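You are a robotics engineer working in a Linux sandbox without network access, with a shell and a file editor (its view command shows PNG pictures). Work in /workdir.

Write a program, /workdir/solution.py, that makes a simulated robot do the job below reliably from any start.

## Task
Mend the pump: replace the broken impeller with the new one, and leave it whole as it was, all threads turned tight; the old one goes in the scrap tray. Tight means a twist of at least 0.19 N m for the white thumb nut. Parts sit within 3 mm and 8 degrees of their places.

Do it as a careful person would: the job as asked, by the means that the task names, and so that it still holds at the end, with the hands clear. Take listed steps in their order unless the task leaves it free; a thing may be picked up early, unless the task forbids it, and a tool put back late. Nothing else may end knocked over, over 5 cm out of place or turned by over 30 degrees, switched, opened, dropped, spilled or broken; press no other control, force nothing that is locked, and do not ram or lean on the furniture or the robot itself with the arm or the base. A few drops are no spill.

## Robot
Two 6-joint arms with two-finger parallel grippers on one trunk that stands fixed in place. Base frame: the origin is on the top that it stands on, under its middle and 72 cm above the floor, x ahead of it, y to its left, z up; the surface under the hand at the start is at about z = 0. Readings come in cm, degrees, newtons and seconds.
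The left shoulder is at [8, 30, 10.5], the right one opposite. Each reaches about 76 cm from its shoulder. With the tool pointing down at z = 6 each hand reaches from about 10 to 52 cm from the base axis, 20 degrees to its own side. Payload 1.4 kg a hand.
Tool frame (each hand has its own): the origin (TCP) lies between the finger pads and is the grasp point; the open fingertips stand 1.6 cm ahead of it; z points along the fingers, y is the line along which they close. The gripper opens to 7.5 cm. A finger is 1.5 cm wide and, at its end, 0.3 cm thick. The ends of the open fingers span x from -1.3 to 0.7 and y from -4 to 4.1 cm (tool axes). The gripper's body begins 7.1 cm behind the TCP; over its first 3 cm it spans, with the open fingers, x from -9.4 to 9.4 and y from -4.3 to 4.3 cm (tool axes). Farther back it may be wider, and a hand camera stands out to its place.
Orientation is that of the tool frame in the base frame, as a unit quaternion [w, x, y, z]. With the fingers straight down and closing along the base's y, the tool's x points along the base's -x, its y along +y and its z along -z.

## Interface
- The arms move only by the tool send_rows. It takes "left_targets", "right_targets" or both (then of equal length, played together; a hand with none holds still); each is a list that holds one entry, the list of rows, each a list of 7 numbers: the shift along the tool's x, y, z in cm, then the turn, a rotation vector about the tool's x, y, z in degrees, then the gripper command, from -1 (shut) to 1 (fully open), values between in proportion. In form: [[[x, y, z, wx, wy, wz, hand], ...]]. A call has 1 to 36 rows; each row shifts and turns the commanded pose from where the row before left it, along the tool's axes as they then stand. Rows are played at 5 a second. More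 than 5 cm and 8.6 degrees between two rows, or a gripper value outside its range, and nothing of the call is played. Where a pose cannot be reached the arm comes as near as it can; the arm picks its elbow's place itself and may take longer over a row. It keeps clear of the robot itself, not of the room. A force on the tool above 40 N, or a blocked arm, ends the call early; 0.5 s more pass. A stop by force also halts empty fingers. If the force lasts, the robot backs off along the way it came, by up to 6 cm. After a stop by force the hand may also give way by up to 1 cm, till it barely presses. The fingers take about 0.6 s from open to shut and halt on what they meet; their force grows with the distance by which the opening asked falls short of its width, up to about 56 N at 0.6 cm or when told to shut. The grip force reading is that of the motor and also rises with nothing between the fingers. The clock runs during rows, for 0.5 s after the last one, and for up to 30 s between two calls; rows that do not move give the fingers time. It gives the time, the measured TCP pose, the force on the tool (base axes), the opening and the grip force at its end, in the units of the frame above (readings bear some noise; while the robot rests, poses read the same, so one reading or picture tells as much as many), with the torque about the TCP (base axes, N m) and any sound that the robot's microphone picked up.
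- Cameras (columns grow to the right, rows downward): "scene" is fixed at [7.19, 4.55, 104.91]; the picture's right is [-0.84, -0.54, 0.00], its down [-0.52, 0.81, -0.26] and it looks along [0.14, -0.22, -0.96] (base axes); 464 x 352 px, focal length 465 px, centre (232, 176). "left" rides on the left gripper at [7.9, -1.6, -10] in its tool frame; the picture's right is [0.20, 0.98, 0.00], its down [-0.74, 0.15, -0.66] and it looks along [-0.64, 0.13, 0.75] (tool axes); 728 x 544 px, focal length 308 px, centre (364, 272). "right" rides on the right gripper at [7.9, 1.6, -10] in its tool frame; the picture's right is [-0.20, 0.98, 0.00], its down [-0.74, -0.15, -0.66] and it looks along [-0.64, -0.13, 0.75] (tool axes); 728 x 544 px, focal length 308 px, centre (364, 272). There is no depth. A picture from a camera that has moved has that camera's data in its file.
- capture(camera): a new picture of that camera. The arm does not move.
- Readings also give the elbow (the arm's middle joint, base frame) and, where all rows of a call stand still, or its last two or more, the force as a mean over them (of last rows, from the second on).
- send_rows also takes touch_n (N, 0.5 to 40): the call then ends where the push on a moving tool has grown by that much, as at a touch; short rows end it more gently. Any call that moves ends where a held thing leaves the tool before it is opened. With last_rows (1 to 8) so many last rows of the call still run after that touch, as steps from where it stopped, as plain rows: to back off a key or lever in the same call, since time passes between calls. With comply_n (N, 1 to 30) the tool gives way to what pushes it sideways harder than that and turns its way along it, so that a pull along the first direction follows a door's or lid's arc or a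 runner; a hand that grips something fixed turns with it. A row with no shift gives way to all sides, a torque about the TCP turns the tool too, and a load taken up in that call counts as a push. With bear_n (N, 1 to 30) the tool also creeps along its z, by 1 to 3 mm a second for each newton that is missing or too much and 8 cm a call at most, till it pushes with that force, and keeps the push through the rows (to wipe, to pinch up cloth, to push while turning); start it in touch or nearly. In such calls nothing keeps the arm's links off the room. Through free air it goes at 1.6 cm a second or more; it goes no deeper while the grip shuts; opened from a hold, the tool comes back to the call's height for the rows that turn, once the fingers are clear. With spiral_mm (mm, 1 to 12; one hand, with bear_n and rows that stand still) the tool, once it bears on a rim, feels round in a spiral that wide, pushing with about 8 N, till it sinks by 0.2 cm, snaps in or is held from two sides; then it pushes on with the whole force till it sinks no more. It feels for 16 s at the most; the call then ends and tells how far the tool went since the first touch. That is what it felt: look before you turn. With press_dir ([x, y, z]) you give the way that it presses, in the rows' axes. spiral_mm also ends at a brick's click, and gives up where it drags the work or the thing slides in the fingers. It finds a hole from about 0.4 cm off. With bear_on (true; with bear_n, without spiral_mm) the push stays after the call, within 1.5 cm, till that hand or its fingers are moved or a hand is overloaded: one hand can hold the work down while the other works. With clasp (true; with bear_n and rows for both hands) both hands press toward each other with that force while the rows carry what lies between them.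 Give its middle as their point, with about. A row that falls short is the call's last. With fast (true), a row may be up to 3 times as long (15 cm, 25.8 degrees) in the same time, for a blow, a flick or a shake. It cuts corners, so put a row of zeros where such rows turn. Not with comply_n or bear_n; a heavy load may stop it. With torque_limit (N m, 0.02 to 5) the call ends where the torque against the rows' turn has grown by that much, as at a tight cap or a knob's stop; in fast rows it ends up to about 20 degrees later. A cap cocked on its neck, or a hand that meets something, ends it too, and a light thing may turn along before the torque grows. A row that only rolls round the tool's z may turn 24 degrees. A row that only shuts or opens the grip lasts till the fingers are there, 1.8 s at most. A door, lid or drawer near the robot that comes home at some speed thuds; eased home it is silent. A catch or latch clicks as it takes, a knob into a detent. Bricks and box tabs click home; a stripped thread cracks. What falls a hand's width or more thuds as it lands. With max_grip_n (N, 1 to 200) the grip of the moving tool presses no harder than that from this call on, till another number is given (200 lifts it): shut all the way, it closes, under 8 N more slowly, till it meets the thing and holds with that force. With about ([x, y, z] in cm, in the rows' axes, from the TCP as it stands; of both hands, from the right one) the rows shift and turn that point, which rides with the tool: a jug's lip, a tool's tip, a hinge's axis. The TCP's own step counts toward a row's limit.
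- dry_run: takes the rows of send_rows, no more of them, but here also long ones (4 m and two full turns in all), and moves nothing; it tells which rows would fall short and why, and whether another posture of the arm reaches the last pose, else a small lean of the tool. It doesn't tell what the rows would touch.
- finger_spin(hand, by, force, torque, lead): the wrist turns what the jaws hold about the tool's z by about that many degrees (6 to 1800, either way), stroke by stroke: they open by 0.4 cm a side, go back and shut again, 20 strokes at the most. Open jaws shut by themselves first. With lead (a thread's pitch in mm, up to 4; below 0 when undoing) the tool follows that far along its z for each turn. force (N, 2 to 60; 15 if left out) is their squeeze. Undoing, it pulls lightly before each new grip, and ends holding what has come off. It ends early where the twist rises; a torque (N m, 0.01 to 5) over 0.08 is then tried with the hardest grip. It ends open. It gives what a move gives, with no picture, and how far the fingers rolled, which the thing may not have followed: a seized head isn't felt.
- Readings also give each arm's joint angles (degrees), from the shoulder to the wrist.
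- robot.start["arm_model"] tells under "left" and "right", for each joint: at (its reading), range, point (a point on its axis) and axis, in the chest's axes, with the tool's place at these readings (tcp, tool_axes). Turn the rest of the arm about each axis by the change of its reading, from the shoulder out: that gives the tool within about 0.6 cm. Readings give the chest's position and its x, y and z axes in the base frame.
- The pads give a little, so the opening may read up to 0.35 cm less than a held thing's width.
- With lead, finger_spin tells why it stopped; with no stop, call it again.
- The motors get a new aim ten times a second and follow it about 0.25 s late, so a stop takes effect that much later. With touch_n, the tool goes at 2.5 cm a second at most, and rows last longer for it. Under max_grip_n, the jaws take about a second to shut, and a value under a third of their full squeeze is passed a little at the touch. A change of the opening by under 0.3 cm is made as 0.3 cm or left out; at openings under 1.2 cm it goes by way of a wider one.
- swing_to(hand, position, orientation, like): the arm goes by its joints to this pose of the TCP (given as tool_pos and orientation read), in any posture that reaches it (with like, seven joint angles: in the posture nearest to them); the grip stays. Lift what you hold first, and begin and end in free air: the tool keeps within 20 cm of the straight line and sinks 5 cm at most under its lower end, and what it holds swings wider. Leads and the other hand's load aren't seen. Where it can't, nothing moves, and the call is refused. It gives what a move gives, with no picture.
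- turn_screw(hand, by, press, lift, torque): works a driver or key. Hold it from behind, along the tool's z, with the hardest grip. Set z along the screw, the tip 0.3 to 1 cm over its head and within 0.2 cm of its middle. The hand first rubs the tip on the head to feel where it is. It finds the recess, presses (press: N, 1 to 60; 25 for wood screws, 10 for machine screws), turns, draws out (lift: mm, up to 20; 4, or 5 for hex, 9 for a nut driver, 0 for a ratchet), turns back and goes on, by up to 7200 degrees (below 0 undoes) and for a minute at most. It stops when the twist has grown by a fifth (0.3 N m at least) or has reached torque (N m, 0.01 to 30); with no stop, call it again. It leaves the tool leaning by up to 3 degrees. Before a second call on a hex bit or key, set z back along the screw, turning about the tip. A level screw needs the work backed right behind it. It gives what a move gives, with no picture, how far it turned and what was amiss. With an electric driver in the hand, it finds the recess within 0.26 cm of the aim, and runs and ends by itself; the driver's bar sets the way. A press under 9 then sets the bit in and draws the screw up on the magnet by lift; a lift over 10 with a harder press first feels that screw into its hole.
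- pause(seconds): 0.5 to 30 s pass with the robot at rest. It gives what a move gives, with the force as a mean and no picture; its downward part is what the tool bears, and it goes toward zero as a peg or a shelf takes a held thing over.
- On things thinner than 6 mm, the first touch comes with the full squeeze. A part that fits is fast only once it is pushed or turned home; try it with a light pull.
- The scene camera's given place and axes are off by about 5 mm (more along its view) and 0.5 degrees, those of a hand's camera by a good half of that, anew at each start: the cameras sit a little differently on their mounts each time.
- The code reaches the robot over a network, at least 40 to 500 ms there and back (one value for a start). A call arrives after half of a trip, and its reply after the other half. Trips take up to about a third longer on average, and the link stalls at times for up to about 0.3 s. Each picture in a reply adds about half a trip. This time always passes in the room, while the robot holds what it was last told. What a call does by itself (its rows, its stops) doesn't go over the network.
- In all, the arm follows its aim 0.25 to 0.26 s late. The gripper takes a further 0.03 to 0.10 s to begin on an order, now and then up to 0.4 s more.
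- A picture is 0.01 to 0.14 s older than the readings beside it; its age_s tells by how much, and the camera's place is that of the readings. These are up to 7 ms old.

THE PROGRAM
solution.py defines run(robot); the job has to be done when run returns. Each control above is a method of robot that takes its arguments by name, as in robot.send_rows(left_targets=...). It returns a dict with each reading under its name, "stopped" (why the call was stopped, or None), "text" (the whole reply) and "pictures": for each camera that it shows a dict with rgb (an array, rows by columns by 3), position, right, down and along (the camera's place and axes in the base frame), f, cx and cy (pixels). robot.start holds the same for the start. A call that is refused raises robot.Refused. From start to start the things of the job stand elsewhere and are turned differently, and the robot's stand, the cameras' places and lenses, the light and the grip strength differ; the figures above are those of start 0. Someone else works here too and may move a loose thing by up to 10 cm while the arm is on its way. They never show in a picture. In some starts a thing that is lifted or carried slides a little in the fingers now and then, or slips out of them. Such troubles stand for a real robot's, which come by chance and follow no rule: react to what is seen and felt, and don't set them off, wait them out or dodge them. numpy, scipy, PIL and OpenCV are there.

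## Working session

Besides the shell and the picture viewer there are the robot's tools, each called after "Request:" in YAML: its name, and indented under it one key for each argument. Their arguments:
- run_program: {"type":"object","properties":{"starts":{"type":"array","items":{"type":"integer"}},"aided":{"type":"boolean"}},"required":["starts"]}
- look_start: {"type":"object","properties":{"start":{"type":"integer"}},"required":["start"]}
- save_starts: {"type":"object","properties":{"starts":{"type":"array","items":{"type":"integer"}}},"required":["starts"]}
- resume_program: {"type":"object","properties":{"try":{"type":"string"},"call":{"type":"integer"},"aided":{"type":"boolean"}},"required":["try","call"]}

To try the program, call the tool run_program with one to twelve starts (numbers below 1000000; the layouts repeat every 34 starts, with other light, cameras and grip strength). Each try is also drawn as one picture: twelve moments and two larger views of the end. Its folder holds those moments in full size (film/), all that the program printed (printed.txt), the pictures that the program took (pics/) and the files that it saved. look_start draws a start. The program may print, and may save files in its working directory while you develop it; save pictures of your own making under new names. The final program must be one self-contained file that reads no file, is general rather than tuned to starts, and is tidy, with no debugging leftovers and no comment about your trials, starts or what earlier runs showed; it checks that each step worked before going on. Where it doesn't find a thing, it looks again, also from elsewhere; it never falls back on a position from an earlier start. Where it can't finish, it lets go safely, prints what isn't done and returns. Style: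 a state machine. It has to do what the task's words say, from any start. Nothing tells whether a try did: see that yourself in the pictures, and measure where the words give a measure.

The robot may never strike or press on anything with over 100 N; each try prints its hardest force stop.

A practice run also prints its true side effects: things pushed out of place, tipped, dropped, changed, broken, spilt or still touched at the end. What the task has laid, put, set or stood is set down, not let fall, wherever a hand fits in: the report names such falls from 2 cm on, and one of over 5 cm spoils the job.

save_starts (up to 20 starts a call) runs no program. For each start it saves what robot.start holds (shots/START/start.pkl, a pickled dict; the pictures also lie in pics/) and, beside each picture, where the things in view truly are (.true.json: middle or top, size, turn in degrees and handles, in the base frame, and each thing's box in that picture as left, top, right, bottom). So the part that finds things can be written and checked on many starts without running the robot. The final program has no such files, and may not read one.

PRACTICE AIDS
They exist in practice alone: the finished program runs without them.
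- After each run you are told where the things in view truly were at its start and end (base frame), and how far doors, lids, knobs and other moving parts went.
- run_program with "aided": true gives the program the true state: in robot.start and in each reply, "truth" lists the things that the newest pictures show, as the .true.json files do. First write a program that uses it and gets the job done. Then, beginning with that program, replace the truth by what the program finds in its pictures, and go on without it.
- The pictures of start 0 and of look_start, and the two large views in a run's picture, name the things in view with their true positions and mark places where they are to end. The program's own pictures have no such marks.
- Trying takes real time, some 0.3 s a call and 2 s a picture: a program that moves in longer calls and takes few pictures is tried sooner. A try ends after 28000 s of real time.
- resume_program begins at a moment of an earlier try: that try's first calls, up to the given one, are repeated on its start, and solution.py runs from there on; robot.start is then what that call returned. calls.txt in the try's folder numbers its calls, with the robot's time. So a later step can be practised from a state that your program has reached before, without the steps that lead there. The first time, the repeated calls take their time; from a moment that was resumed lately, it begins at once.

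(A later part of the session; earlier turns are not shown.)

```bash
cd /workdir && cat src/e_bench.py src/f2_handler.py
```

```text
# ---------------------------------------------------------------- the bench

class Part:
    """A loose part: its looks, how it is gripped and fitted, and where it is."""

    def __init__(self, name, outline, seat, radius, height, width, hold, entry, inside, period, yaws=(0,), tilts=(0,), warmth=0):
        self.name, self.outline = name, outline
        self.all_round = outline  # with the edges that show only when it has tipped over
        self.rim = None           # where it is taken then, if not at its usual grip
        self.seat = seat      # its pose in the pump
        self.radius, self.height = radius, height
        self.width = width    # of the piece that the fingers grip
        self.hold = hold      # the height of the fingertips over its foot
        self.entry = entry    # how far over its seat it meets its stud or shaft,
        self.inside = inside  # and under which height it counts as on it
        self.period = period  # the turn after which it fits again
        self.yaws = yaws      # the turns at which it looks different
        self.tilts = tilts    # those at which it may come to rest after a fall
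        self.warmth = warmth  # by how much its colour is warmer or colder than the table's, at the least
        self.small = radius < 2
        self.leeway = (1, 1, 0.05, 0.3, 0.3, 10) if self.small else (1, 1, 0.3, 1.5, 1.5, 5)  # for fits on a floor
        self.fitted = True
        self.missed = False   # the fingers or the camera did not find it there
        self.stuck = False    # a pull on it lifts the whole pump
        self.proud = 0.0      # how far it was seen to stand over its seat
        self.undone = 0.0     # how far a nut is turned off its seat
        self.berth = None     # the spot on the table that is kept free for it
        self.place = None     # its pose while it lies on the bench
        self.lost = False     # it is not at that place, and has to be looked for
        self.fallen = False   # it may lie there any way up
        self.gripped = None   # its pose in the tool's axes as it was gripped,
        self.held = None      # and as it was last seen there
        self.misjudged = 0.0  # how much higher it sits in the fingers than pictures show
        self.tried = []       # the ways in which the hand has failed to get it

    @property
    def spot(self):
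        return apply(self.place, self.outline.middle)[:2]

    @property
    def standing(self):
        return tilt_of(self.place) < 30

    @property
    def handle(self):
        """The height along its axis, and the width, at which the fingers take it as it lies."""
        return self.rim if self.rim and not self.standing else ((self.hold + self.height) / 2, self.width)

    @property
    def narrowest(self):
        return min(self.width, self.height)

    @property
    def bulk(self):
        return [(0, 0, self.radius, 0, 1.0), (0, 0, self.width / 2, 0, self.height)]

    def outline_at(self, place):
        return self.outline if tilt_of(place) < 60 else self.all_round

    def lowest(self, place):
        return float(min(apply(place, self.outline.points)[:, 2].min(), place[2, 3]))

    def attitudes(self, tilt):
        """The poses in which it lies on a floor at this tilt, with its middle over the origin."""
        yaws = range(0, 360, 20 if self.small else 6) if 0 < tilt < 180 else yaw_of(self.place) + np.array(self.yaws)
        tipped = pose(turn=(0, tilt, 0)) @ upright(0, 0, 0, -30 if tilt else 0)  # between two lugs or vanes
        places = [turn @ tipped @ pose(-self.outline.middle) for turn in turned(yaws)]
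        return [shifted(place, (0, 0, -self.lowest(place))) for place in places]

    def grasp(self, yaw, lift=0.0):
        """The tool pose at which it is gripped where it stands, or this far over that."""
        return self.place @ gripping(0, 0, self.hold + lift, yaw - yaw_of(self.place))


class Tray:
    """A square tray, known by its colour."""

    FLOOR = 0.4

    def __init__(self, name, height, coloured):
        self.name, self.height, self.coloured = name, height, coloured
        self.place = None

    def find(self, view):
        """Look in a picture for a square of the tray's colour with bare table round it; whether it was found."""
        def cells(xs, ys):
            return np.stack(np.meshgrid(np.arange(*xs, 0.5), np.arange(*ys, 0.5), [0.7 * self.height]), -1)[:, :, 0]

        spots = cells((-2, 55), (-64, 64))
        red, blue = view.hues(spots).transpose(2, 0, 1)
        own = self.coloured(red, blue) & (np.linalg.norm(spots - view.eye, axis=2) < 1.8 * view.eye[2])
        evidence = np.where(own, 1.0, -1.0 * (red - blue > 0.4))
        matches = []
        for turn in turned(range(0, 90, 5)):
            beyond = outside_box(turn, cells((-12, 12.5), (-12, 12.5)), 7, 7)
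            match = cv2.filter2D(evidence, -1, np.where(beyond < 0, 1.0, -1.0 * (beyond < 1.5))) / (beyond < 0).sum()
            matches.append((match.max(), shifted(turn, spots.reshape(-1, 3)[match.argmax()] * (1, 1, 0))))
        score, place = max(matches, key=lambda match: match[0])
        share = own[outside_box(place, spots, 7, 7) < 0].mean()
        log(self.name, (round(float(score), 2), round(float(share), 2), place))
        found = score > 0.58 and share > 0.38
        if found:
            self.place = place
        return found

    def holds(self, part):
        """Whether the part lies on the tray's floor."""
        return outside_box(self.place, (*part.spot, 0), 4.2, 4.2) < 0 and not 10 < tilt_of(part.place) < 115


def is_red(red, blue):
    return (red > 0.28) & (red + blue > 0.2)


def is_blue(red, blue):
    return (blue > 0) & (blue - red > 0.13) & (red < -0.08)


class Bench:
    """What stands on the table, and the room that it leaves for a hand."""

    FIXTURES = [(0, 0, 2.2, 0, 100), (0, 0, 5, 0, 8), (6, -30, 7.5, 0, 14), (6, 30, 7.5, 0, 14)]  # the mast, the arms' feet

    def __init__(self):
        self.pump = self.leaflet = self.shelf = None
        self.scrap = Tray("scrap tray", 2.5, is_red)
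        self.spares = Tray("spares tray", 1.2, is_blue)
        self.nuts = [Part(f"thumb nut {k + 1}", nut_outline(), upright(*stud, NUT_SEAT), radius=1.3, height=1.5,
                          width=2.4, hold=0.45, entry=0.8, inside=0.7, period=30, tilts=(0, 38, 90, 180), warmth=-0.3)
                     for k, stud in enumerate(STUDS)]
        self.cover = Part("cover", cover_outline(), upright(0, 0, COVER_SEAT), radius=6.4, height=4.2,
                          width=3.4, hold=1.3, entry=1.4, inside=1.1, period=360, yaws=range(-60, 60, 5),
                          tilts=(0, 123), warmth=-0.4)
        self.cap = Part("cap", cap_outline(), upright(0, 0, CAP_SEAT), radius=0.9, height=1.5,
                        width=1.6, hold=0.3, entry=0.8, inside=0.5, period=360, tilts=(0, 90, 180), warmth=0.5)
        self.old, self.new = (Part(name, impeller_outline(vanes), upright(0, 0, IMPELLER_SEAT), radius=2.9, height=3.0,
                                   width=1.65, hold=1.6, entry=3.8, inside=3.5, period=60, yaws=yaws, tilts=(0, 131))
                              for name, vanes, yaws in (("old impeller", (), (0,)),
                                                        ("new impeller", range(30, 360, 60), range(-30, 30, 10))))
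        self.cover.all_round = cover_outline(all_round=True)
        self.old.rim = self.new.rim = (0.3, 5.8)
        self.new.fitted = False
        self.parts = [*self.nuts, self.cover, self.cap, self.old, self.new]

    # ---- looks

    def pump_outline(self):
        shape = body_outline(not self.cover.fitted)
        for part in self.parts:
            if part.fitted:
                shape.join(part.outline, part.seat, edges=part is self.cover or part in self.nuts)
        return shape

    def find_pump(self, view):
        """Look for the pump in a picture of the whole table; whether it was found."""
        fits = view.hunt(self.pump_outline(), grid((12, 44), (-32, 32), 8), 8, turned(range(0, 360, 10)),
                         (1, 1, 0.5, 0.7, 0.7, 4), 12)
        log("scene pump", [(round(fit.score, 2), f6(fit.place)) for fit in fits[:1]])
        for fit in fits:
            change = None if self.pump is None else offset(self.pump, fit.place)
            expected = change is not None and norm(change[:2]) < 12 and abs(change[5]) < 45
            if fit.score > (0.38 if expected else 0.55):
                self.pump = upright(*fit.place[:2, 3], 0, yaw_of(fit.place))
                return True
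        return False

    def find_leaflet(self, view):
        """Look for the leaflet that stands behind the pump; whether it was found."""
        spots = [] if self.pump is None else grid((38, 62), self.pump[1, 3] + np.array([-9, 9]), 6)
        fits = view.hunt(leaflet_outline(), spots, 6, turned(range(-24, 25, 3)), (1, 1, 0.3, 0.5, 0.5, 3), 8)
        log("scene leaflet", [(round(fit.score, 2), f6(fit.place)) for fit in fits[:1]])
        found = bool(fits) and fits[0].score > 0.5
        if found:
            self.leaflet = upright(*fits[0].place[:2, 3], 0, yaw_of(fits[0].place))
        return found

    def hides(self, view, points):
        """Which of these points near the table lie behind the pump or the leaflet."""
        behind = self.off_leaflet(points) < -0.5
        points, eye = (apply(inv(self.pump), p) for p in (points, view.eye))
        return behind | behind_cylinders(points, eye, self.pump_outline().solids) & (points[:, 2] < 4.5)

    def colour_test(self, view, part):
        """A test of whether a picture shows the part's colour at a pose. Glare and shade may hide most of it."""
        table = np.array([s for s in grid((2, 50), (-56, 56), 4) if self.elbow_room(s[:2]) > 0.5])
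        table = table[view.shows(table)]
        if not part.warmth or len(table) < 3:
            return lambda place: True
        plain = np.percentile(view.hues(table) @ (1, -1), 75)
        face = [view.camera[:3, :2] @ polar(share * min(part.radius, 2.5), angle)
                for share in (0.4, 0.7) for angle in range(0, 360, 20)]

        def test(place):
            warmer = view.hues(apply(place, part.outline.middle) + face) @ (1, -1) - plain
            return np.mean(warmer / part.warmth > 1) > 0.2

        return test

    def is_part(self, view, part, fit):
        """Whether a fit is a good one of this part, rather than of another, of a drawing or of the table's grain."""
        outline, middle = part.outline_at(fit.place), apply(fit.place, part.outline.middle)
        alike = [p for p in self.parts if p is not part and not p.lost and p.radius > part.radius - 1]
        places = [(p, self.pump @ p.seat if p.fitted else p.place) for p in alike]
        if any(place is not None and norm(apply(place, p.outline.middle) - middle) < 1.5 for p, place in places):
            return False
        if fit.score < 0.55 or fit.count < 0.3 * len(part.outline.points) or view.filled(outline, fit.place) > 0.8:
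            return False
        aloft = part.lowest(fit.place) > 2.5 and norm(middle[:2] - self.pump[:2, 3]) > 7
        if aloft or self.hides(view, [middle])[0] or view.crosswise(outline, fit.place) < 0.22:
            return False
        return self.colour_test(view, part)(fit.place)

    # ---- room

    def place_shelf(self):
        """A shelf overhangs the table to the left of the job's things; work out its near corner from them."""
        marks = ((self.leaflet, (-22.6, 36.5)), (self.spares.place, (0.7, 9.5)), (self.scrap.place, (1.5, 63.5)))
        if self.spares.place is not None or self.scrap.place is not None:
            corners = [place[:2, 3] + step for place, step in marks if place is not None]
            self.shelf = np.array([*np.mean(corners, 0), 33.0])

    def shelf_room(self, spheres):
        return float((np.linalg.norm(np.maximum(self.shelf - spheres[:, :3], 0), axis=1) - spheres[:, 3]).min())

    def off_leaflet(self, points):
        """How far each point lies in front of the leaflet, or beside it."""
        x, y, z = apply(inv(self.leaflet), points).T
        return np.maximum(0.47 * z - 0.88 * x, np.abs(y) - 21)

    def headroom(self, tool, closely=False):
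        """How far the hand's body stays from the table, the leaflet, the fixtures and the pump, roughly or closely."""
        points = apply(tool, HAND)
        pump = [(0, 0, 2.0, 0, 12.1), (0, 0, 6.8, 0, 10), (0, 0, 8.8, 0, 7.5)]
        if closely:
            studs = [(*stud, 1.3 if nut.fitted else 0.5, 0, 10 if nut.fitted else 9.4) for stud, nut in zip(STUDS, self.nuts)]
            pump = self.pump_outline().solids + OUTLET + studs
        gaps = clear_of(pump, apply(inv(self.pump), points)), clear_of(self.FIXTURES, points), self.off_leaflet(points) - 0.5
        return float(min(np.min(gaps), points[:, 2].min()))

    def snags(self, points, gap):
        """How many of these points come nearer than gap to anything that stands on the table."""
        things = [(self.pump, self.pump_outline().solids + OUTLET), (np.eye(4), self.FIXTURES)]
        things += [(part.place, part.bulk) for part in self.parts if part.place is not None]
        gaps = [clear_of(solids, apply(inv(place), points)) for place, solids in things]
        for place, halves, top in ((self.pump, (8.4, 6.67), 0.75), (self.pump @ pose((2.2, 0, 0)), (5.2, 3), 5)):
            gaps.append(np.maximum(outside_box(place, points, *halves), points[:, 2] - top))  # base plate and motor
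        for tray in (self.scrap, self.spares):
            gaps.append(np.maximum(np.abs(outside_box(tray.place, points, 6.8, 6.8)) - 0.5, points[:, 2] - tray.height))
        return int((np.min([*gaps, self.off_leaflet(points)], 0) < gap).sum())

    def elbow_room(self, spot, ignore=None):
        """How far a spot on the table lies from everything that stands there or is to lie there."""
        boxes = [(self.leaflet @ pose((10, 0, 0)), 11, 22), (self.pump, 8.5, 7.5), (self.scrap.place, 7, 7),
                 (self.spares.place, 7, 7), (pose((6, -30, 0)), 6, 11), (pose((6, 30, 0)), 6, 11)]
        gaps = [norm(spot) - 6] + [outside_box(place, (*spot, 0), *halves) for place, *halves in boxes]
        for part in self.parts:
            taken = part.berth if part.place is None else part.spot
            if taken is not None and part is not ignore:
                gaps.append(norm(spot - taken) - part.radius)
        return float(min(gaps))

    def floor(self, spot):
        """The height of what a part lies on at this spot."""
        point = (*spot[:2], 0)
        in_pump = apply(inv(self.pump), point)[:2]
        if min(norm(in_pump - stud) for stud in STUDS) < 0.6:
            return NUT_SEAT + 0.6
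        if norm(in_pump) < 4:
            return NUT_SEAT if self.cover.fitted else IMPELLER_SEAT + 0.7 * (self.old.fitted or self.new.fitted)
        if any(outside_box(tray.place, point, 6.7, 6.7) < 0 for tray in (self.scrap, self.spares)):
            return Tray.FLOOR
        return 0.75 if outside_box(self.pump, point, 8.4, 6.67) < 0 else 0.0
< truncated lines 273-340 >
...25 * view.filled(part.outline, fit.place) - fit.support)
        log("  made out", [(round(f.support, 2), round(view.filled(part.outline, f.place), 2), round(tilt_of(f.place)), f.place[:2, 3].round(1)) for f in fits[:6]])
        return next((fit for fit in fits if self.bench.is_part(view, part, fit)), None)

    def see_part(self, part, close=False):
        """Update the pose of a part that lies under the hand. Which way up it lies shows only from afar, at a slant."""
        arm, bench = self.arm, self.bench
        view, floor = arm.look(), bench.floor(part.spot)
        if part.small:
            fit = view.find(part.outline, part.place, part.leeway, 50)
            if fit.score < 0.8:
                fit = best_of([fit, view.in_depth(part.outline, part.place, 30)])
        else:
            fit = view.locate(part.outline_at(part.place), part.place, 0.68, part.yaws if part.period < 360 else (0,))
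        telling = not close and view.slant(apply(part.place, part.outline.middle)) > 18
        if not bench.is_part(view, part, fit) or (part.fallen and part.small and telling):
            tilts = sorted(part.tilts, key=lambda tilt: abs(tilt - tilt_of(part.place)))[:None if telling else 1]
            fit = self.make_out(view, part, [np.array([*part.spot, floor])], 6, tilts)
        log(part.name, view, fit)
        if fit is None:
            part.lost = part.fallen = True
            raise Lost(f"the {part.name} is not where it was")
        part.place = fit.place
        if not part.small and tilt_of(fit.place) < (5 if arm.sightings else 9) and bench.floor(part.spot) < 1:
            part.place = levelled(arm.learn(view, part.outline, fit.place, bench.floor(part.spot)), 1.5)

    def outlooks(self, centre, spots):
        """Tool poses to search round a centre from, each with how well it shows each of the spots."""
        arm = self.arm
        for radius, swing, roll, lean in product(range(16, 41, 6), range(-60, 61, 20), range(-100, 101, 50), (0, 15)):
            out = self.outward(centre) + swing
            tool = gripping(*(arm.base + polar(radius, out)), 14, out + roll, lean)
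            if abs(out) < 100 and self.is_free(tool):
                view = arm.prospect(tool)
                hidden = self.bench.hides(view, spots + (0, 0, 0.5))
                whole = np.all([view.shows(spots + (*polar(2, angle), 0.5)) for angle in range(0, 360, 90)], 0)
                yield tool, (whole & ~hidden) * np.interp(np.linalg.norm(spots - view.eye, axis=1), (25, 38), (1, 0))

    def search(self, part):
        """Look for a lost part, in the likeliest places first, till two pictures agree; whether it was found."""
        arm, bench = self.arm, self.bench
        spots = [spot for spot in grid((0, 52), (-62, 62), 4) if apply(inv(bench.leaflet), spot)[0] < 0]
        spots += [apply(bench.pump, (*spot, 0)) for spot in (*STUDS, (0, 0))]
        spots = np.array([(*spot[:2], bench.floor(spot)) for spot in spots] + [apply(bench.pump @ part.seat, (0, 0, 0.3))])

        def around(centre, reach):
            return 1 / (1 + (np.linalg.norm(spots[:, :2] - centre[:2], axis=1) / reach) ** 3)

        odds, outlooks, finds = around(part.spot, 8), list(self.outlooks(part.spot, spots)), []
        arm.go(7.5)
        for count in range(11):
            if not outlooks or count >= 8 + 2 * len(finds):
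                break
            tool, seen = max(outlooks, key=lambda outlook: odds @ outlook[1])
            outlooks = [outlook for outlook in outlooks if norm(((outlook[0] - tool) @ arm.mount)[:3, 3]) > 4]
            self.travel(tool)
            view = arm.look()
            fit = self.make_out(view, part, spots[seen > 0], 4, part.tilts)
            log("search", view, fit)
            odds *= 1 - 0.9 * seen
            if fit:
                middle = apply(fit.place, part.outline.middle)
                finds.append((middle, view.slant(middle) > 18, fit))
                alike = [find for find in finds if norm(find[0] - middle) < 1.8]
                if len(alike) > 1:
                    part.place, part.lost = max(alike, key=lambda find: (find[1], find[2].support))[2].place, False
                    break
                odds += 3 * odds.sum() * around(middle, 2)
        return not part.lost

    # ---- picking up

    def snags(self, width, *tools):
        """How many points of the fingers, opened for this width, would come close to anything at these poses."""
        points = finger_points(min(width + 2.6, 7.5))
        return self.bench.snags(np.vstack([apply(tool, points) for tool in tools]), 0.15)

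    def pick_yaw(self, part, for_pump=False):
        """The yaw to grip a part at from above, such that the hand can also bring it to its seat; None if there is none."""
        spot, seat = part.spot, self.bench.pump @ part.seat
        low, high = self.heights_at(spot, part)
        options = []
        for roll in range(-100, 101, 10):
            yaw = self.outward(spot) + roll
            there = wrap(yaw + yaw_of(seat) - yaw_of(part.place) - self.outward(seat[:3, 3]), part.period)
            if part.standing and not self.snags(part.width, *(part.grasp(yaw, lift) for lift in (0.3, 2, 4, 6))):
                options.append((roll ** 2 + for_pump * there ** 2, yaw, self.outward(seat[:3, 3]) + there))
        at_seat = (seat[2, 3] + part.hold, self.bench.ceiling + part.hold) if for_pump and part.period == 360 else ()
        return next((yaw for _, yaw, there in sorted(options)
                     if self.can_reach(spot, (low, high), yaw) and self.can_reach(seat[:2, 3], at_seat, there)), None)

    def approach(self, part, tool):
        """Look at a part from this pose; whether it lies much as it was taken to lie."""
        spot, place = part.spot, part.place
        self.arm.go(part.handle[1] + 2.6)
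        self.travel(tool)
        self.see_part(part)
        return norm(part.spot - spot) < 2.5 and tilt_of(inv(place) @ part.place) < 15

    def shut_on(self, part, place, anyhow=False):
        """Shut the fingers on a part that lies at this pose, by its usual grip or anyhow."""
        arm = self.arm
        arm.go(0.0, 2)
        log("shut", arm)
        part.missed = arm.gap < part.narrowest - 0.35 if anyhow else abs(arm.gap - part.width) > 0.35
        if part.missed:
            raise Trouble(f"the fingers did not get the {part.name}")
        part.held, part.misjudged = inv(arm.tool) @ place, 0.0
        part.held[1, 3] -= apply(part.held, (0, 0, part.handle[0] if anyhow else part.hold + 0.6))[1]
        part.fitted = part.fallen = part.lost = False
        part.place, part.gripped, part.tried, self.load = None, part.held, [], part

    def pick_up(self, part, for_pump=True):
        """Take a part up from where it lies, upright."""
        for _ in range(12):
            yaw = self.pick_yaw(part, for_pump)
            hover = self.bench.floor(part.spot) + part.height + (1.8 if self.arm.sightings else 4)
            if yaw is None:
                self.retrieve(part)
            elif self.approach(part, gripping(*part.spot, hover, yaw)):
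                break
        else:
            raise Trouble(f"the {part.name} does not stand still and upright")
        self.glide(part.grasp(yaw, part.height + 1.2 - part.hold), 1, part.grasp(yaw, 0.6), 3, shift=1)
        self.see_part(part, close=True)
        if not part.standing:
            raise Trouble(f"the {part.name} has fallen over")
        self.arm.settle(part.grasp(yaw), 0.12, 1.0)
        self.shut_on(part, part.place)
        self.glide(shifted(self.arm.aim, (0, 0, 1.5)), 1, shift=0.75)

    def takes(self, part):
        """The ways in which the hand can take a part as it lies, each with how awkward it is."""
        yaws = {self.outward(part.spot) + roll: 0 for roll in range(-120, 121, 15)}
        if 30 < tilt_of(part.place) < 150:  # a small part turns to fit the fingers, any other is taken along its axis
            turns = [turn for turn in range(0, 360, 15) if part.small or abs(wrap(turn, 180)) < 20]
            yaws = {bearing(part.place[:2, 2]) + turn: abs(wrap(turn, 180)) // 30 for turn in turns}
        ways, width = {}, part.handle[1]
        for way in (Way(yaw, lean) for yaw in yaws for lean in self.LEANS):
            near, tool = way.about(part, 5), way.about(part)
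            over = Way(way.yaw, (way.lean + 15) / 2).at(*near[:2, 3], near[2, 3] + 2)
            if all(self.is_free(step, closely=True) for step in (tool, near, over)) and not self.snags(width, over, near):
                snags = self.snags(width, way.about(part, 2.5), shifted(tool, (0, 0, 0.3)))
                failures = sum(abs(wrap(way.yaw - yaw)) + abs(way.lean - lean) < 25 for yaw, lean in part.tried)
                if snags < 10:
                    ways[way] = snags + yaws[way.yaw] + 4 * failures
        return ways

    def effort(self, part):
        """How awkward it is for this arm to get a part; 0 if it can simply pick it up."""
        return 0 if self.pick_yaw(part) is not None else 3 + min(self.takes(part).values(), default=999)

    def leaves(self, spot, part):
        """The ways in which the hand can leave a part at a spot, at the yaw that allows most."""
        def is_open(way):
            tools = [way.at(*spot, part.hold + lift) for lift in (0.2, part.height + 2)]
            return all(map(self.is_free, tools)) and not self.snags(part.width, *tools)

        yaws = self.outward(spot) + np.array([70, -70, 90, -90, 50, -50, 0])
        return max(([Way(yaw, lean) for lean in self.LEANS if is_open(Way(yaw, lean))] for yaw in yaws), key=len)

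    def retrieve(self, part):
        """Take up a part that has fallen over or lies awkwardly, and set it down as upright as the wrist allows."""
        arm, berth, takes = self.arm, self.free_spot(part, leans=8 if part.standing else 15), self.takes(part)

        def cost(ways):
            take, leave = ways
            tilt = tilt_of(leaning(leave.lean) @ inv(take.at(0, 0, 0)) @ part.place)
            return tilt + 0.05 * abs(take.lean - 15) + 30 * takes[take]

        take, leave = min(product(takes, self.leaves(berth, part)), key=cost, default=(None, None))
        if take is None:
            raise Trouble(f"the fingers do not get at the {part.name}")
        log("retrieve", (round(take.yaw), take.lean, takes[take], round(leave.yaw), leave.lean, round(cost((take, leave))), berth))
        with suppress(Lost):  # in the hand's shadow it may not show; then the fingers tell
            if not self.approach(part, take.about(part, 5)):
                return
        part.tried.append(take)
        near, opening = take.about(part, 5), arm.gap
        if not self.move(take.about(part), 2, shift=0.4, touch_n=7):
            arm.settle(take.about(part), 0.15, 1.5, 2)
        with suppress(Trouble):
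            self.shut_on(part, part.place, anyhow=True)
        if self.load and self.move(shifted(arm.tool, (0, 0, 0.4)), near, 1, shift=0.5, touch_n=12):
            part.place, part.missed, self.load = arm.tool @ part.held, True, None
        if part.missed:
            part.lost = part.fallen = True
            self.move(float(opening), near, 1, shift=0.5)
            raise Trouble(f"the fingers did not get the {part.name}")
        foot = part.lowest(leave.at(*berth, 0) @ part.held)
        self.travel(leave.at(*berth, 2 - foot), 2)
        self.let_down(0.0)
        part.fallen, part.period = True, min(part.period, 30 if part.small else 120)

    # ---- setting down

    def free_spot(self, part, other=None, leans=0):
        """Keep a clear spot for a part that this arm reaches, best at so many leans, and also the other arm, if any."""
        bench, workers = self.bench, [self, other] if other else [self]
        pump = bench.pump[:2, 3]

        def suits(spot):
            return (norm(spot - pump) > 13 and bench.elbow_room(spot, part) > part.radius + 0.5
                    and all(worker.reaches(spot, part) for worker in workers))

        def merit(spot):
            room = min(bench.elbow_room(spot, part) - max(part.radius, 2.5), 3.0) - 0.5 * max(16 - spot[0], 0)
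            return room - 0.05 * norm(spot - pump) - 0.04 * max(abs(norm(spot - w.arm.base) - 31) for w in workers)

        def freedom(spot):
            return leans and min(len(self.leaves(spot, part)), leans)

        if part.berth is None or not suits(part.berth) or freedom(part.berth) < leans:
            spots = [spot[:2] for spot in grid((12, 47), (-46, 46), 1.5)]
            spots = [s for s in spots if norm(s - pump) > 14 and all(20 < norm(s - w.arm.base) < 48 for w in workers)]
            best = islice(filter(suits, sorted(spots, key=merit, reverse=True)), 0, 4 * leans + 1, 3)
            part.berth = max(best, key=freedom, default=None)
        if part.berth is None:
            raise Trouble(f"there is no room to lay down the {part.name}")
        return part.berth

    def hold_over(self, spot):
        """Carry the load over a spot; gives a picture from there."""
        part = self.load
        yaw = self.best_yaw(spot, self.heights_at(spot, part))
        if yaw is None:
            raise Trouble(f"the place for the {part.name} is out of reach")
        self.travel(gripping(*spot, self.bench.floor(spot) + part.height + self.hang - part.hold + 1.0, yaw), 3)
        view = self.arm.look()
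        self.see_load(view)
        return view

    def let_down(self, floor):
        """Lower the load till it touches the floor, let go and lift the hand."""
        part, arm = self.load, self.arm
        for _ in range(3):
            foot = part.lowest(arm.tool @ part.held) - floor
            stop = self.move(shifted(arm.aim, (0, 0, -max(foot, 0) - 0.8)), 2, shift=0.15, touch_n=6)
            log("touch", arm)
            if stop and part.lowest(arm.tool @ part.held) < floor + 0.7:
                break
        part.place, self.load = levelled(arm.tool @ part.held, part.outline.middle[2]), None
        part.place[2, 3] = np.clip(part.place[2, 3], floor - 0.25, floor + 0.25)
        arm.go(arm.gap + 1.7, 1, shifted(arm.aim, (0, 0, part.height - part.hold + 1.2)), 4, shift=1.5)

    def set_down(self, spot):
        """Stand the load, which is held over this spot, on it, and see that it is there."""
        part, arm, floor = self.load, self.arm, self.bench.floor(spot)
        facing = yaw_of(arm.tool @ part.held)
        tools = (upright(*spot, floor, facing + roll) @ inv(part.held) for roll in self.ROLLS)
        level = next(filter(self.is_free, tools), None)
        if level is None:
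            part.fallen = True
        else:
            self.glide(shifted(level, (0, 0, 1.2)), 1, shift=1)
        self.let_down(floor)
        self.see_part(part)

    def lay_down(self, other=None):
        """Set the load down on the table, where this arm and the other one, if any, can reach it."""
        spot = self.free_spot(self.load, other)
        self.hold_over(spot)
        self.set_down(spot)
```

```bash
cd /workdir && sed -n 268,304p src/e_bench.py; sed -n 1,36p src/f2_handler.py; cat src/g_job.py
```

```text
        if norm(in_pump) < 4:
            return NUT_SEAT if self.cover.fitted else IMPELLER_SEAT + 0.7 * (self.old.fitted or self.new.fitted)
        if any(outside_box(tray.place, point, 6.7, 6.7) < 0 for tray in (self.scrap, self.spares)):
            return Tray.FLOOR
        return 0.75 if outside_box(self.pump, point, 8.4, 6.67) < 0 else 0.0

    def passing_height(self, spot):
        """The height at which fingertips, or the foot of what they hold, pass over a spot."""
        return float(np.interp(norm(spot - self.pump[:2, 3]), (13, 19), (self.ceiling, 6.0)))

    @property
    def ceiling(self):
        return 13.5 if self.cover.fitted else 13.0


def clear_of(solids, points):
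    """How far each point lies from the nearest of these upright cylinders (x, y, radius, low, high)."""
    x, y, z = points.T
    return np.min([np.max([np.hypot(x - a, y - b) - radius, low - z, z - high], 0)
                   for a, b, radius, low, high in solids], 0)


def apart(spheres, others):
    return float((cdist(spheres[:, :3], others[:, :3]) - spheres[:, 3:] - others[:, 3]).min(initial=99))


def outside_box(place, points, half_x, half_y):
    beyond = np.abs(apply(inv(place), points))[..., :2] - (half_x, half_y)
    return np.linalg.norm(np.maximum(beyond, 0), axis=-1) + np.minimum(beyond.max(-1), 0)


def levelled(place, height):
    """The upright pose with the same turn and the same point at this height."""
    x, y, z = apply(place, (0, 0, height))
    return upright(x, y, z - height, yaw_of(place))


# ---------------------------------------------------------------- loose parts

class Way(NamedTuple):
    """How the hand stands as it takes or leaves a part."""
    yaw: float
    lean: float

    def at(self, x, y, z):
        return gripping(x, y, z, *self)

    def about(self, part, back=0.0):
        """The tool pose with the fingers round a part, however it lies, or drawn back this far from it."""
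        x, y, z = apply(part.place, (0, 0, part.handle[0]))
        return self.at(x, y, max(z - 0.6, part.lowest(part.place) + 0.3)) @ pose((0, 0, -back))


class Handler(Mover):
    """It also finds, picks up and sets down the parts that lie on the bench."""

    LEANS = range(-38, 43, 5)

    # ---- finding

    def make_out(self, view, part, spots, spacing, tilts):
        """The best fit of a part near any of the spots, lying at any of the tilts; None if there is none."""
        coloured, fits = self.bench.colour_test(view, part), []
        for attitudes in map(part.attitudes, tilts):
            fits += view.hunt(part.outline_at(attitudes[0]), spots, spacing, attitudes, part.leeway, 12, 3, coloured)
        fits.sort(key=lambda fit: -fit.support - view.crosswise(part.outline_at(fit.place), fit.place))
        if part.small:
            fits = [view.in_depth(part.outline, fit.place, 6) for fit in fits if fit.support > 0.3]
        elif fits and fits[0].score < 0.7:
            propped = spread_over((0.3, 0.9, 1.5), range(-20, 21, 10), (-10, 0, 10))
            fits += [view.find(part.outline_at(fit.place), fit.place, (3, 3, 1.5, 20, 20, 10), 40, propped, 8)
                     for fit in fits[:12:2]]
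        fits.sort(key=lambda fit: 0.25 * view.filled(part.outline, fit.place) - fit.support)
# ---------------------------------------------------------------- the job, as a state machine

class Job:
    """Each state is a method that does one step, checks it and gives the next state.

    When a step fails, the recovery states bring hands and parts into order and then take it up again.
    """

    TRIES = 7

    def __init__(self, robot):
        self.robot, self.bench = robot, Bench()
        self.workers = [Fitter(Arm(robot, side), self.bench) for side in ("right", "left")]
        self.main, self.helper = self.workers
        self.main.other, self.helper.other = self.helper, self.main
        self.done = set()           # the parts that are where they are to end
        self.surveyed = False       # whether the pump and the trays are known to be where they were seen
        self.state = self.survey
        self.step = self.fetch_spare  # the state of the job itself that is due
        self.failures = 0

    def run(self):
        while self.state:
            log("STATE", self)
            try:
                working = self.state == self.step
                self.state = self.state()
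                if working:
                    self.step, self.failures = self.state, 0
            except Exception as trouble:
                log("TRACE", trouble)
                print(f"{self.state.__name__}: {trouble}")
                self.surveyed &= not isinstance(trouble, Moved)
                self.failures += 1
                self.state = self.back_off if self.failures < self.TRIES else self.give_up

    def use(self, worker):
        """Make way for an arm."""
        worker.other.park()
        worker.unfold()
        worker.check_camera()
        return worker

    def fetch(self, part, worker, for_pump=True):
        """Have an arm pick a part up; if it lies beyond that arm's reach, the other sets it nearer."""
        self.bring_near(part, worker)
        self.use(worker).pick_up(part, for_pump)

    def bring_near(self, part, worker):
        effort = worker.effort(part)
        if effort and worker.other.effort(part) + 2 < effort:
            self.use(worker.other).pick_up(part, for_pump=False)
            worker.other.lay_down(worker)

    # ---- getting ready

    def look(self):
        return View(self.robot.capture(camera="scene")["pictures"]["scene"])

    def survey(self):
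        """Find the things on the table, moving the arms where they hide one."""
        bench, first = self.bench, self.bench.leaflet is None or self.bench.shelf is None
        missing = [bench.find_pump, bench.scrap.find, bench.spares.find] + [bench.find_leaflet] * first
        for worker, inward in [(None, 0), *((worker, inward) for inward in (0, 30, 60) for worker in self.workers)]:
            if worker and (worker.arm.side == "right" or bench.shelf is not None):
                worker.stand_by(inward, 20)
            for look in [self.look] + ([worker.arm.look] if inward else []):
                view = look()
                missing = [find for find in missing if not find(view)]
                if first:
                    bench.place_shelf()
                if not missing:
                    return self.get_ready
        raise Moved("the pump, the leaflet or a tray is not to be seen")

    def get_ready(self):
        """Give the pump to the nearer arm, and calibrate that arm on it."""
        bench, from_afar = self.bench, self.bench.pump
        self.main, self.helper = sorted(self.workers, key=lambda w: norm(bench.pump[:2, 3] - w.arm.base))
        for worker in self.workers:
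            worker.waiting = worker.arm.body(worker.arm.solve(worker.folded_pose(worker.rest_azimuth)))
        self.use(self.main).calibrate()
        shift = (*(bench.pump - from_afar)[:2, 3], 0)
        for tray in (bench.scrap, bench.spares):
            tray.place = shifted(tray.place, shift) if norm(shift) < 3.5 else tray.place
        if bench.new.gripped is None:
            bench.new.place = bench.spares.place @ pose((0, 0, Tray.FLOOR))
        self.surveyed = True
        return self.put_in_order

    def scrap_spot(self, worker):
        """A spot in the scrap tray that this arm reaches, or None."""
        centre = self.bench.scrap.place[:2, 3]
        spots = (centre - polar(nearer, worker.outward(centre)) for nearer in (0, 2))
        return next((spot for spot in spots if worker.reaches(spot, self.bench.old)), None)

    def fetch_spare(self):
        """Get the new impeller within the main arm's reach, and plan where the other parts will lie."""
        bench = self.bench
        self.bring_near(bench.new, self.main)
        self.use(self.main)
        if self.scrap_spot(self.main) is None:
            self.main.free_spot(bench.old, self.helper)
        for part in (bench.cover, *bench.nuts, bench.cap):
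            self.main.free_spot(part)
            log("berth", part.berth)
        return self.take_off_nut

    # ---- taking the pump apart

    def take_off_nut(self):
        nut = next((nut for nut in self.bench.nuts if nut.fitted), None)
        if nut is None:
            return self.take_off_cover
        self.use(self.main).unscrew(nut)
        self.main.lay_down()
        return self.take_off_nut

    def lay_aside(self, part, other=None):
        if part.fitted:
            self.use(self.main).take_out(part)
            self.main.lay_down(other)

    def take_off_cover(self):
        self.lay_aside(self.bench.cover)
        return self.take_off_cap

    def take_off_cap(self):
        self.lay_aside(self.bench.cap)
        return self.scrap_old_impeller

    def scrap_old_impeller(self):
        old, tray = self.bench.old, self.bench.scrap
        worker = next((w for w in (self.main, self.helper) if self.scrap_spot(w) is not None), None)
        if worker is None:
            raise Moved("the scrap tray is out of reach")
        if worker is self.helper:
            self.lay_aside(old, self.helper)
        if old.fitted:
            self.use(worker).take_out(old)
        elif not tray.holds(old):
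            self.fetch(old, worker, for_pump=False)
        for _ in range(3):
            if worker.load:
                spot = self.scrap_spot(worker)
                if spot is None or not tray.find(worker.hold_over(spot)):
                    raise Moved("the scrap tray is not where it was")
                if outside_box(tray.place, (*spot, 0), 2.8, 2.8) < 0:
                    worker.set_down(spot)
        if worker.load or not tray.holds(old):
            raise Trouble("the old impeller is not in the scrap tray")
        self.done.add(old)
        return self.fit_new_impeller

    # ---- putting it together

    def put_on(self, part, push):
        if part.fitted:
            self.use(self.main).take_out(part)
            self.main.lay_down()
        self.fetch(part, self.main)
        self.main.fit_in(push)
        if not self.main.is_home(part):
            raise Trouble(f"the {part.name} is not home")
        self.done.add(part)

    def fit_new_impeller(self):
        self.put_on(self.bench.new, 8)
        return self.fit_cap

    def fit_cap(self):
        self.put_on(self.bench.cap, 28)
        return self.fit_cover

    def fit_cover(self):
        self.put_on(self.bench.cover, 8)
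        return self.screw_on_nut

    def screw_on_nut(self):
        nut = next((nut for nut in self.bench.nuts if nut not in self.done), None)
        if nut is None:
            return self.stand_clear
        main = self.use(self.main)
        if nut.fitted and self.failures > 2:
            main.unscrew(nut)
            main.lay_down()
        if nut.fitted:
            main.reach_down_to(nut, *main.swing(nut)[1:])
        else:
            self.fetch(nut, main)
            main.start_thread()
        main.run_down(nut)
        main.tighten(nut)
        if not main.is_home(nut) and nut.undone > 300:
            raise Trouble(f"{nut.name} is not home")
        self.done.add(nut)
        return self.screw_on_nut

    def stand_clear(self):
        for worker in self.workers:
            worker.park()
        print("The pump is mended.")

    # ---- when a step has failed

    def back_off(self):
        for worker in self.workers:
            if worker.arm.checked and not worker.folded:
                worker.back_off()
        return self.put_in_order if self.surveyed else self.survey

    def put_in_order(self):
        """Empty the hands, find any lost part, and take it out of the way if it lies on the pump or in a tray."""
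        bench = self.bench
        for worker in self.workers:
            if worker.load:
                self.use(worker).lay_down()
        for part in bench.parts:
            if part.fitted and part.missed and part not in self.done:
                self.use(self.main).look_at_seat(part)
            if part.lost:
                workers = sorted(self.workers, key=lambda w: w.parked)
                if not any(self.use(worker).search(part) for worker in workers):
                    raise Trouble(f"the {part.name} is not to be found")
            tray = {bench.old: bench.scrap, bench.new: bench.spares}.get(part)
            if not part.fallen or bench.floor(part.spot) == 0 or (tray and tray.holds(part)):
                continue
            *aside, rise = offset(bench.pump @ part.seat, part.place)[:3]
            if part.standing and norm(aside) < 0.7 and -0.7 < rise < part.entry + 0.2:
                part.fitted, part.undone, part.proud, part.place, part.fallen = True, Fitter.THREAD, max(rise, 0), None, False
                take = self.use(self.main).unscrew if part in bench.nuts else self.use(self.main).take_out
                take(part)
            else:
                self.fetch(part, self.main, for_pump=False)
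            self.main.lay_down()
        return self.step

    def give_up(self):
        """Set down what the hands hold, take them away and say what is left to do."""
        for worker in self.workers:
            if not worker.arm.checked:
                continue
            with suppress(Exception):
                if worker.load:
                    worker.back_off()
                if worker.load:
                    worker.lay_down()
            with suppress(Exception):
                if worker.load:
                    worker.let_down(self.bench.floor(worker.grip[:2, 3]))
                worker.back_off()
                worker.park()
        left = [part.name for part in self.bench.parts if part not in self.done]
        print(f"Stopped at {self.step.__name__}. Not done: {', '.join(left) or 'taking the hands away'}.")


def run(robot):
    Job(robot).run()
```

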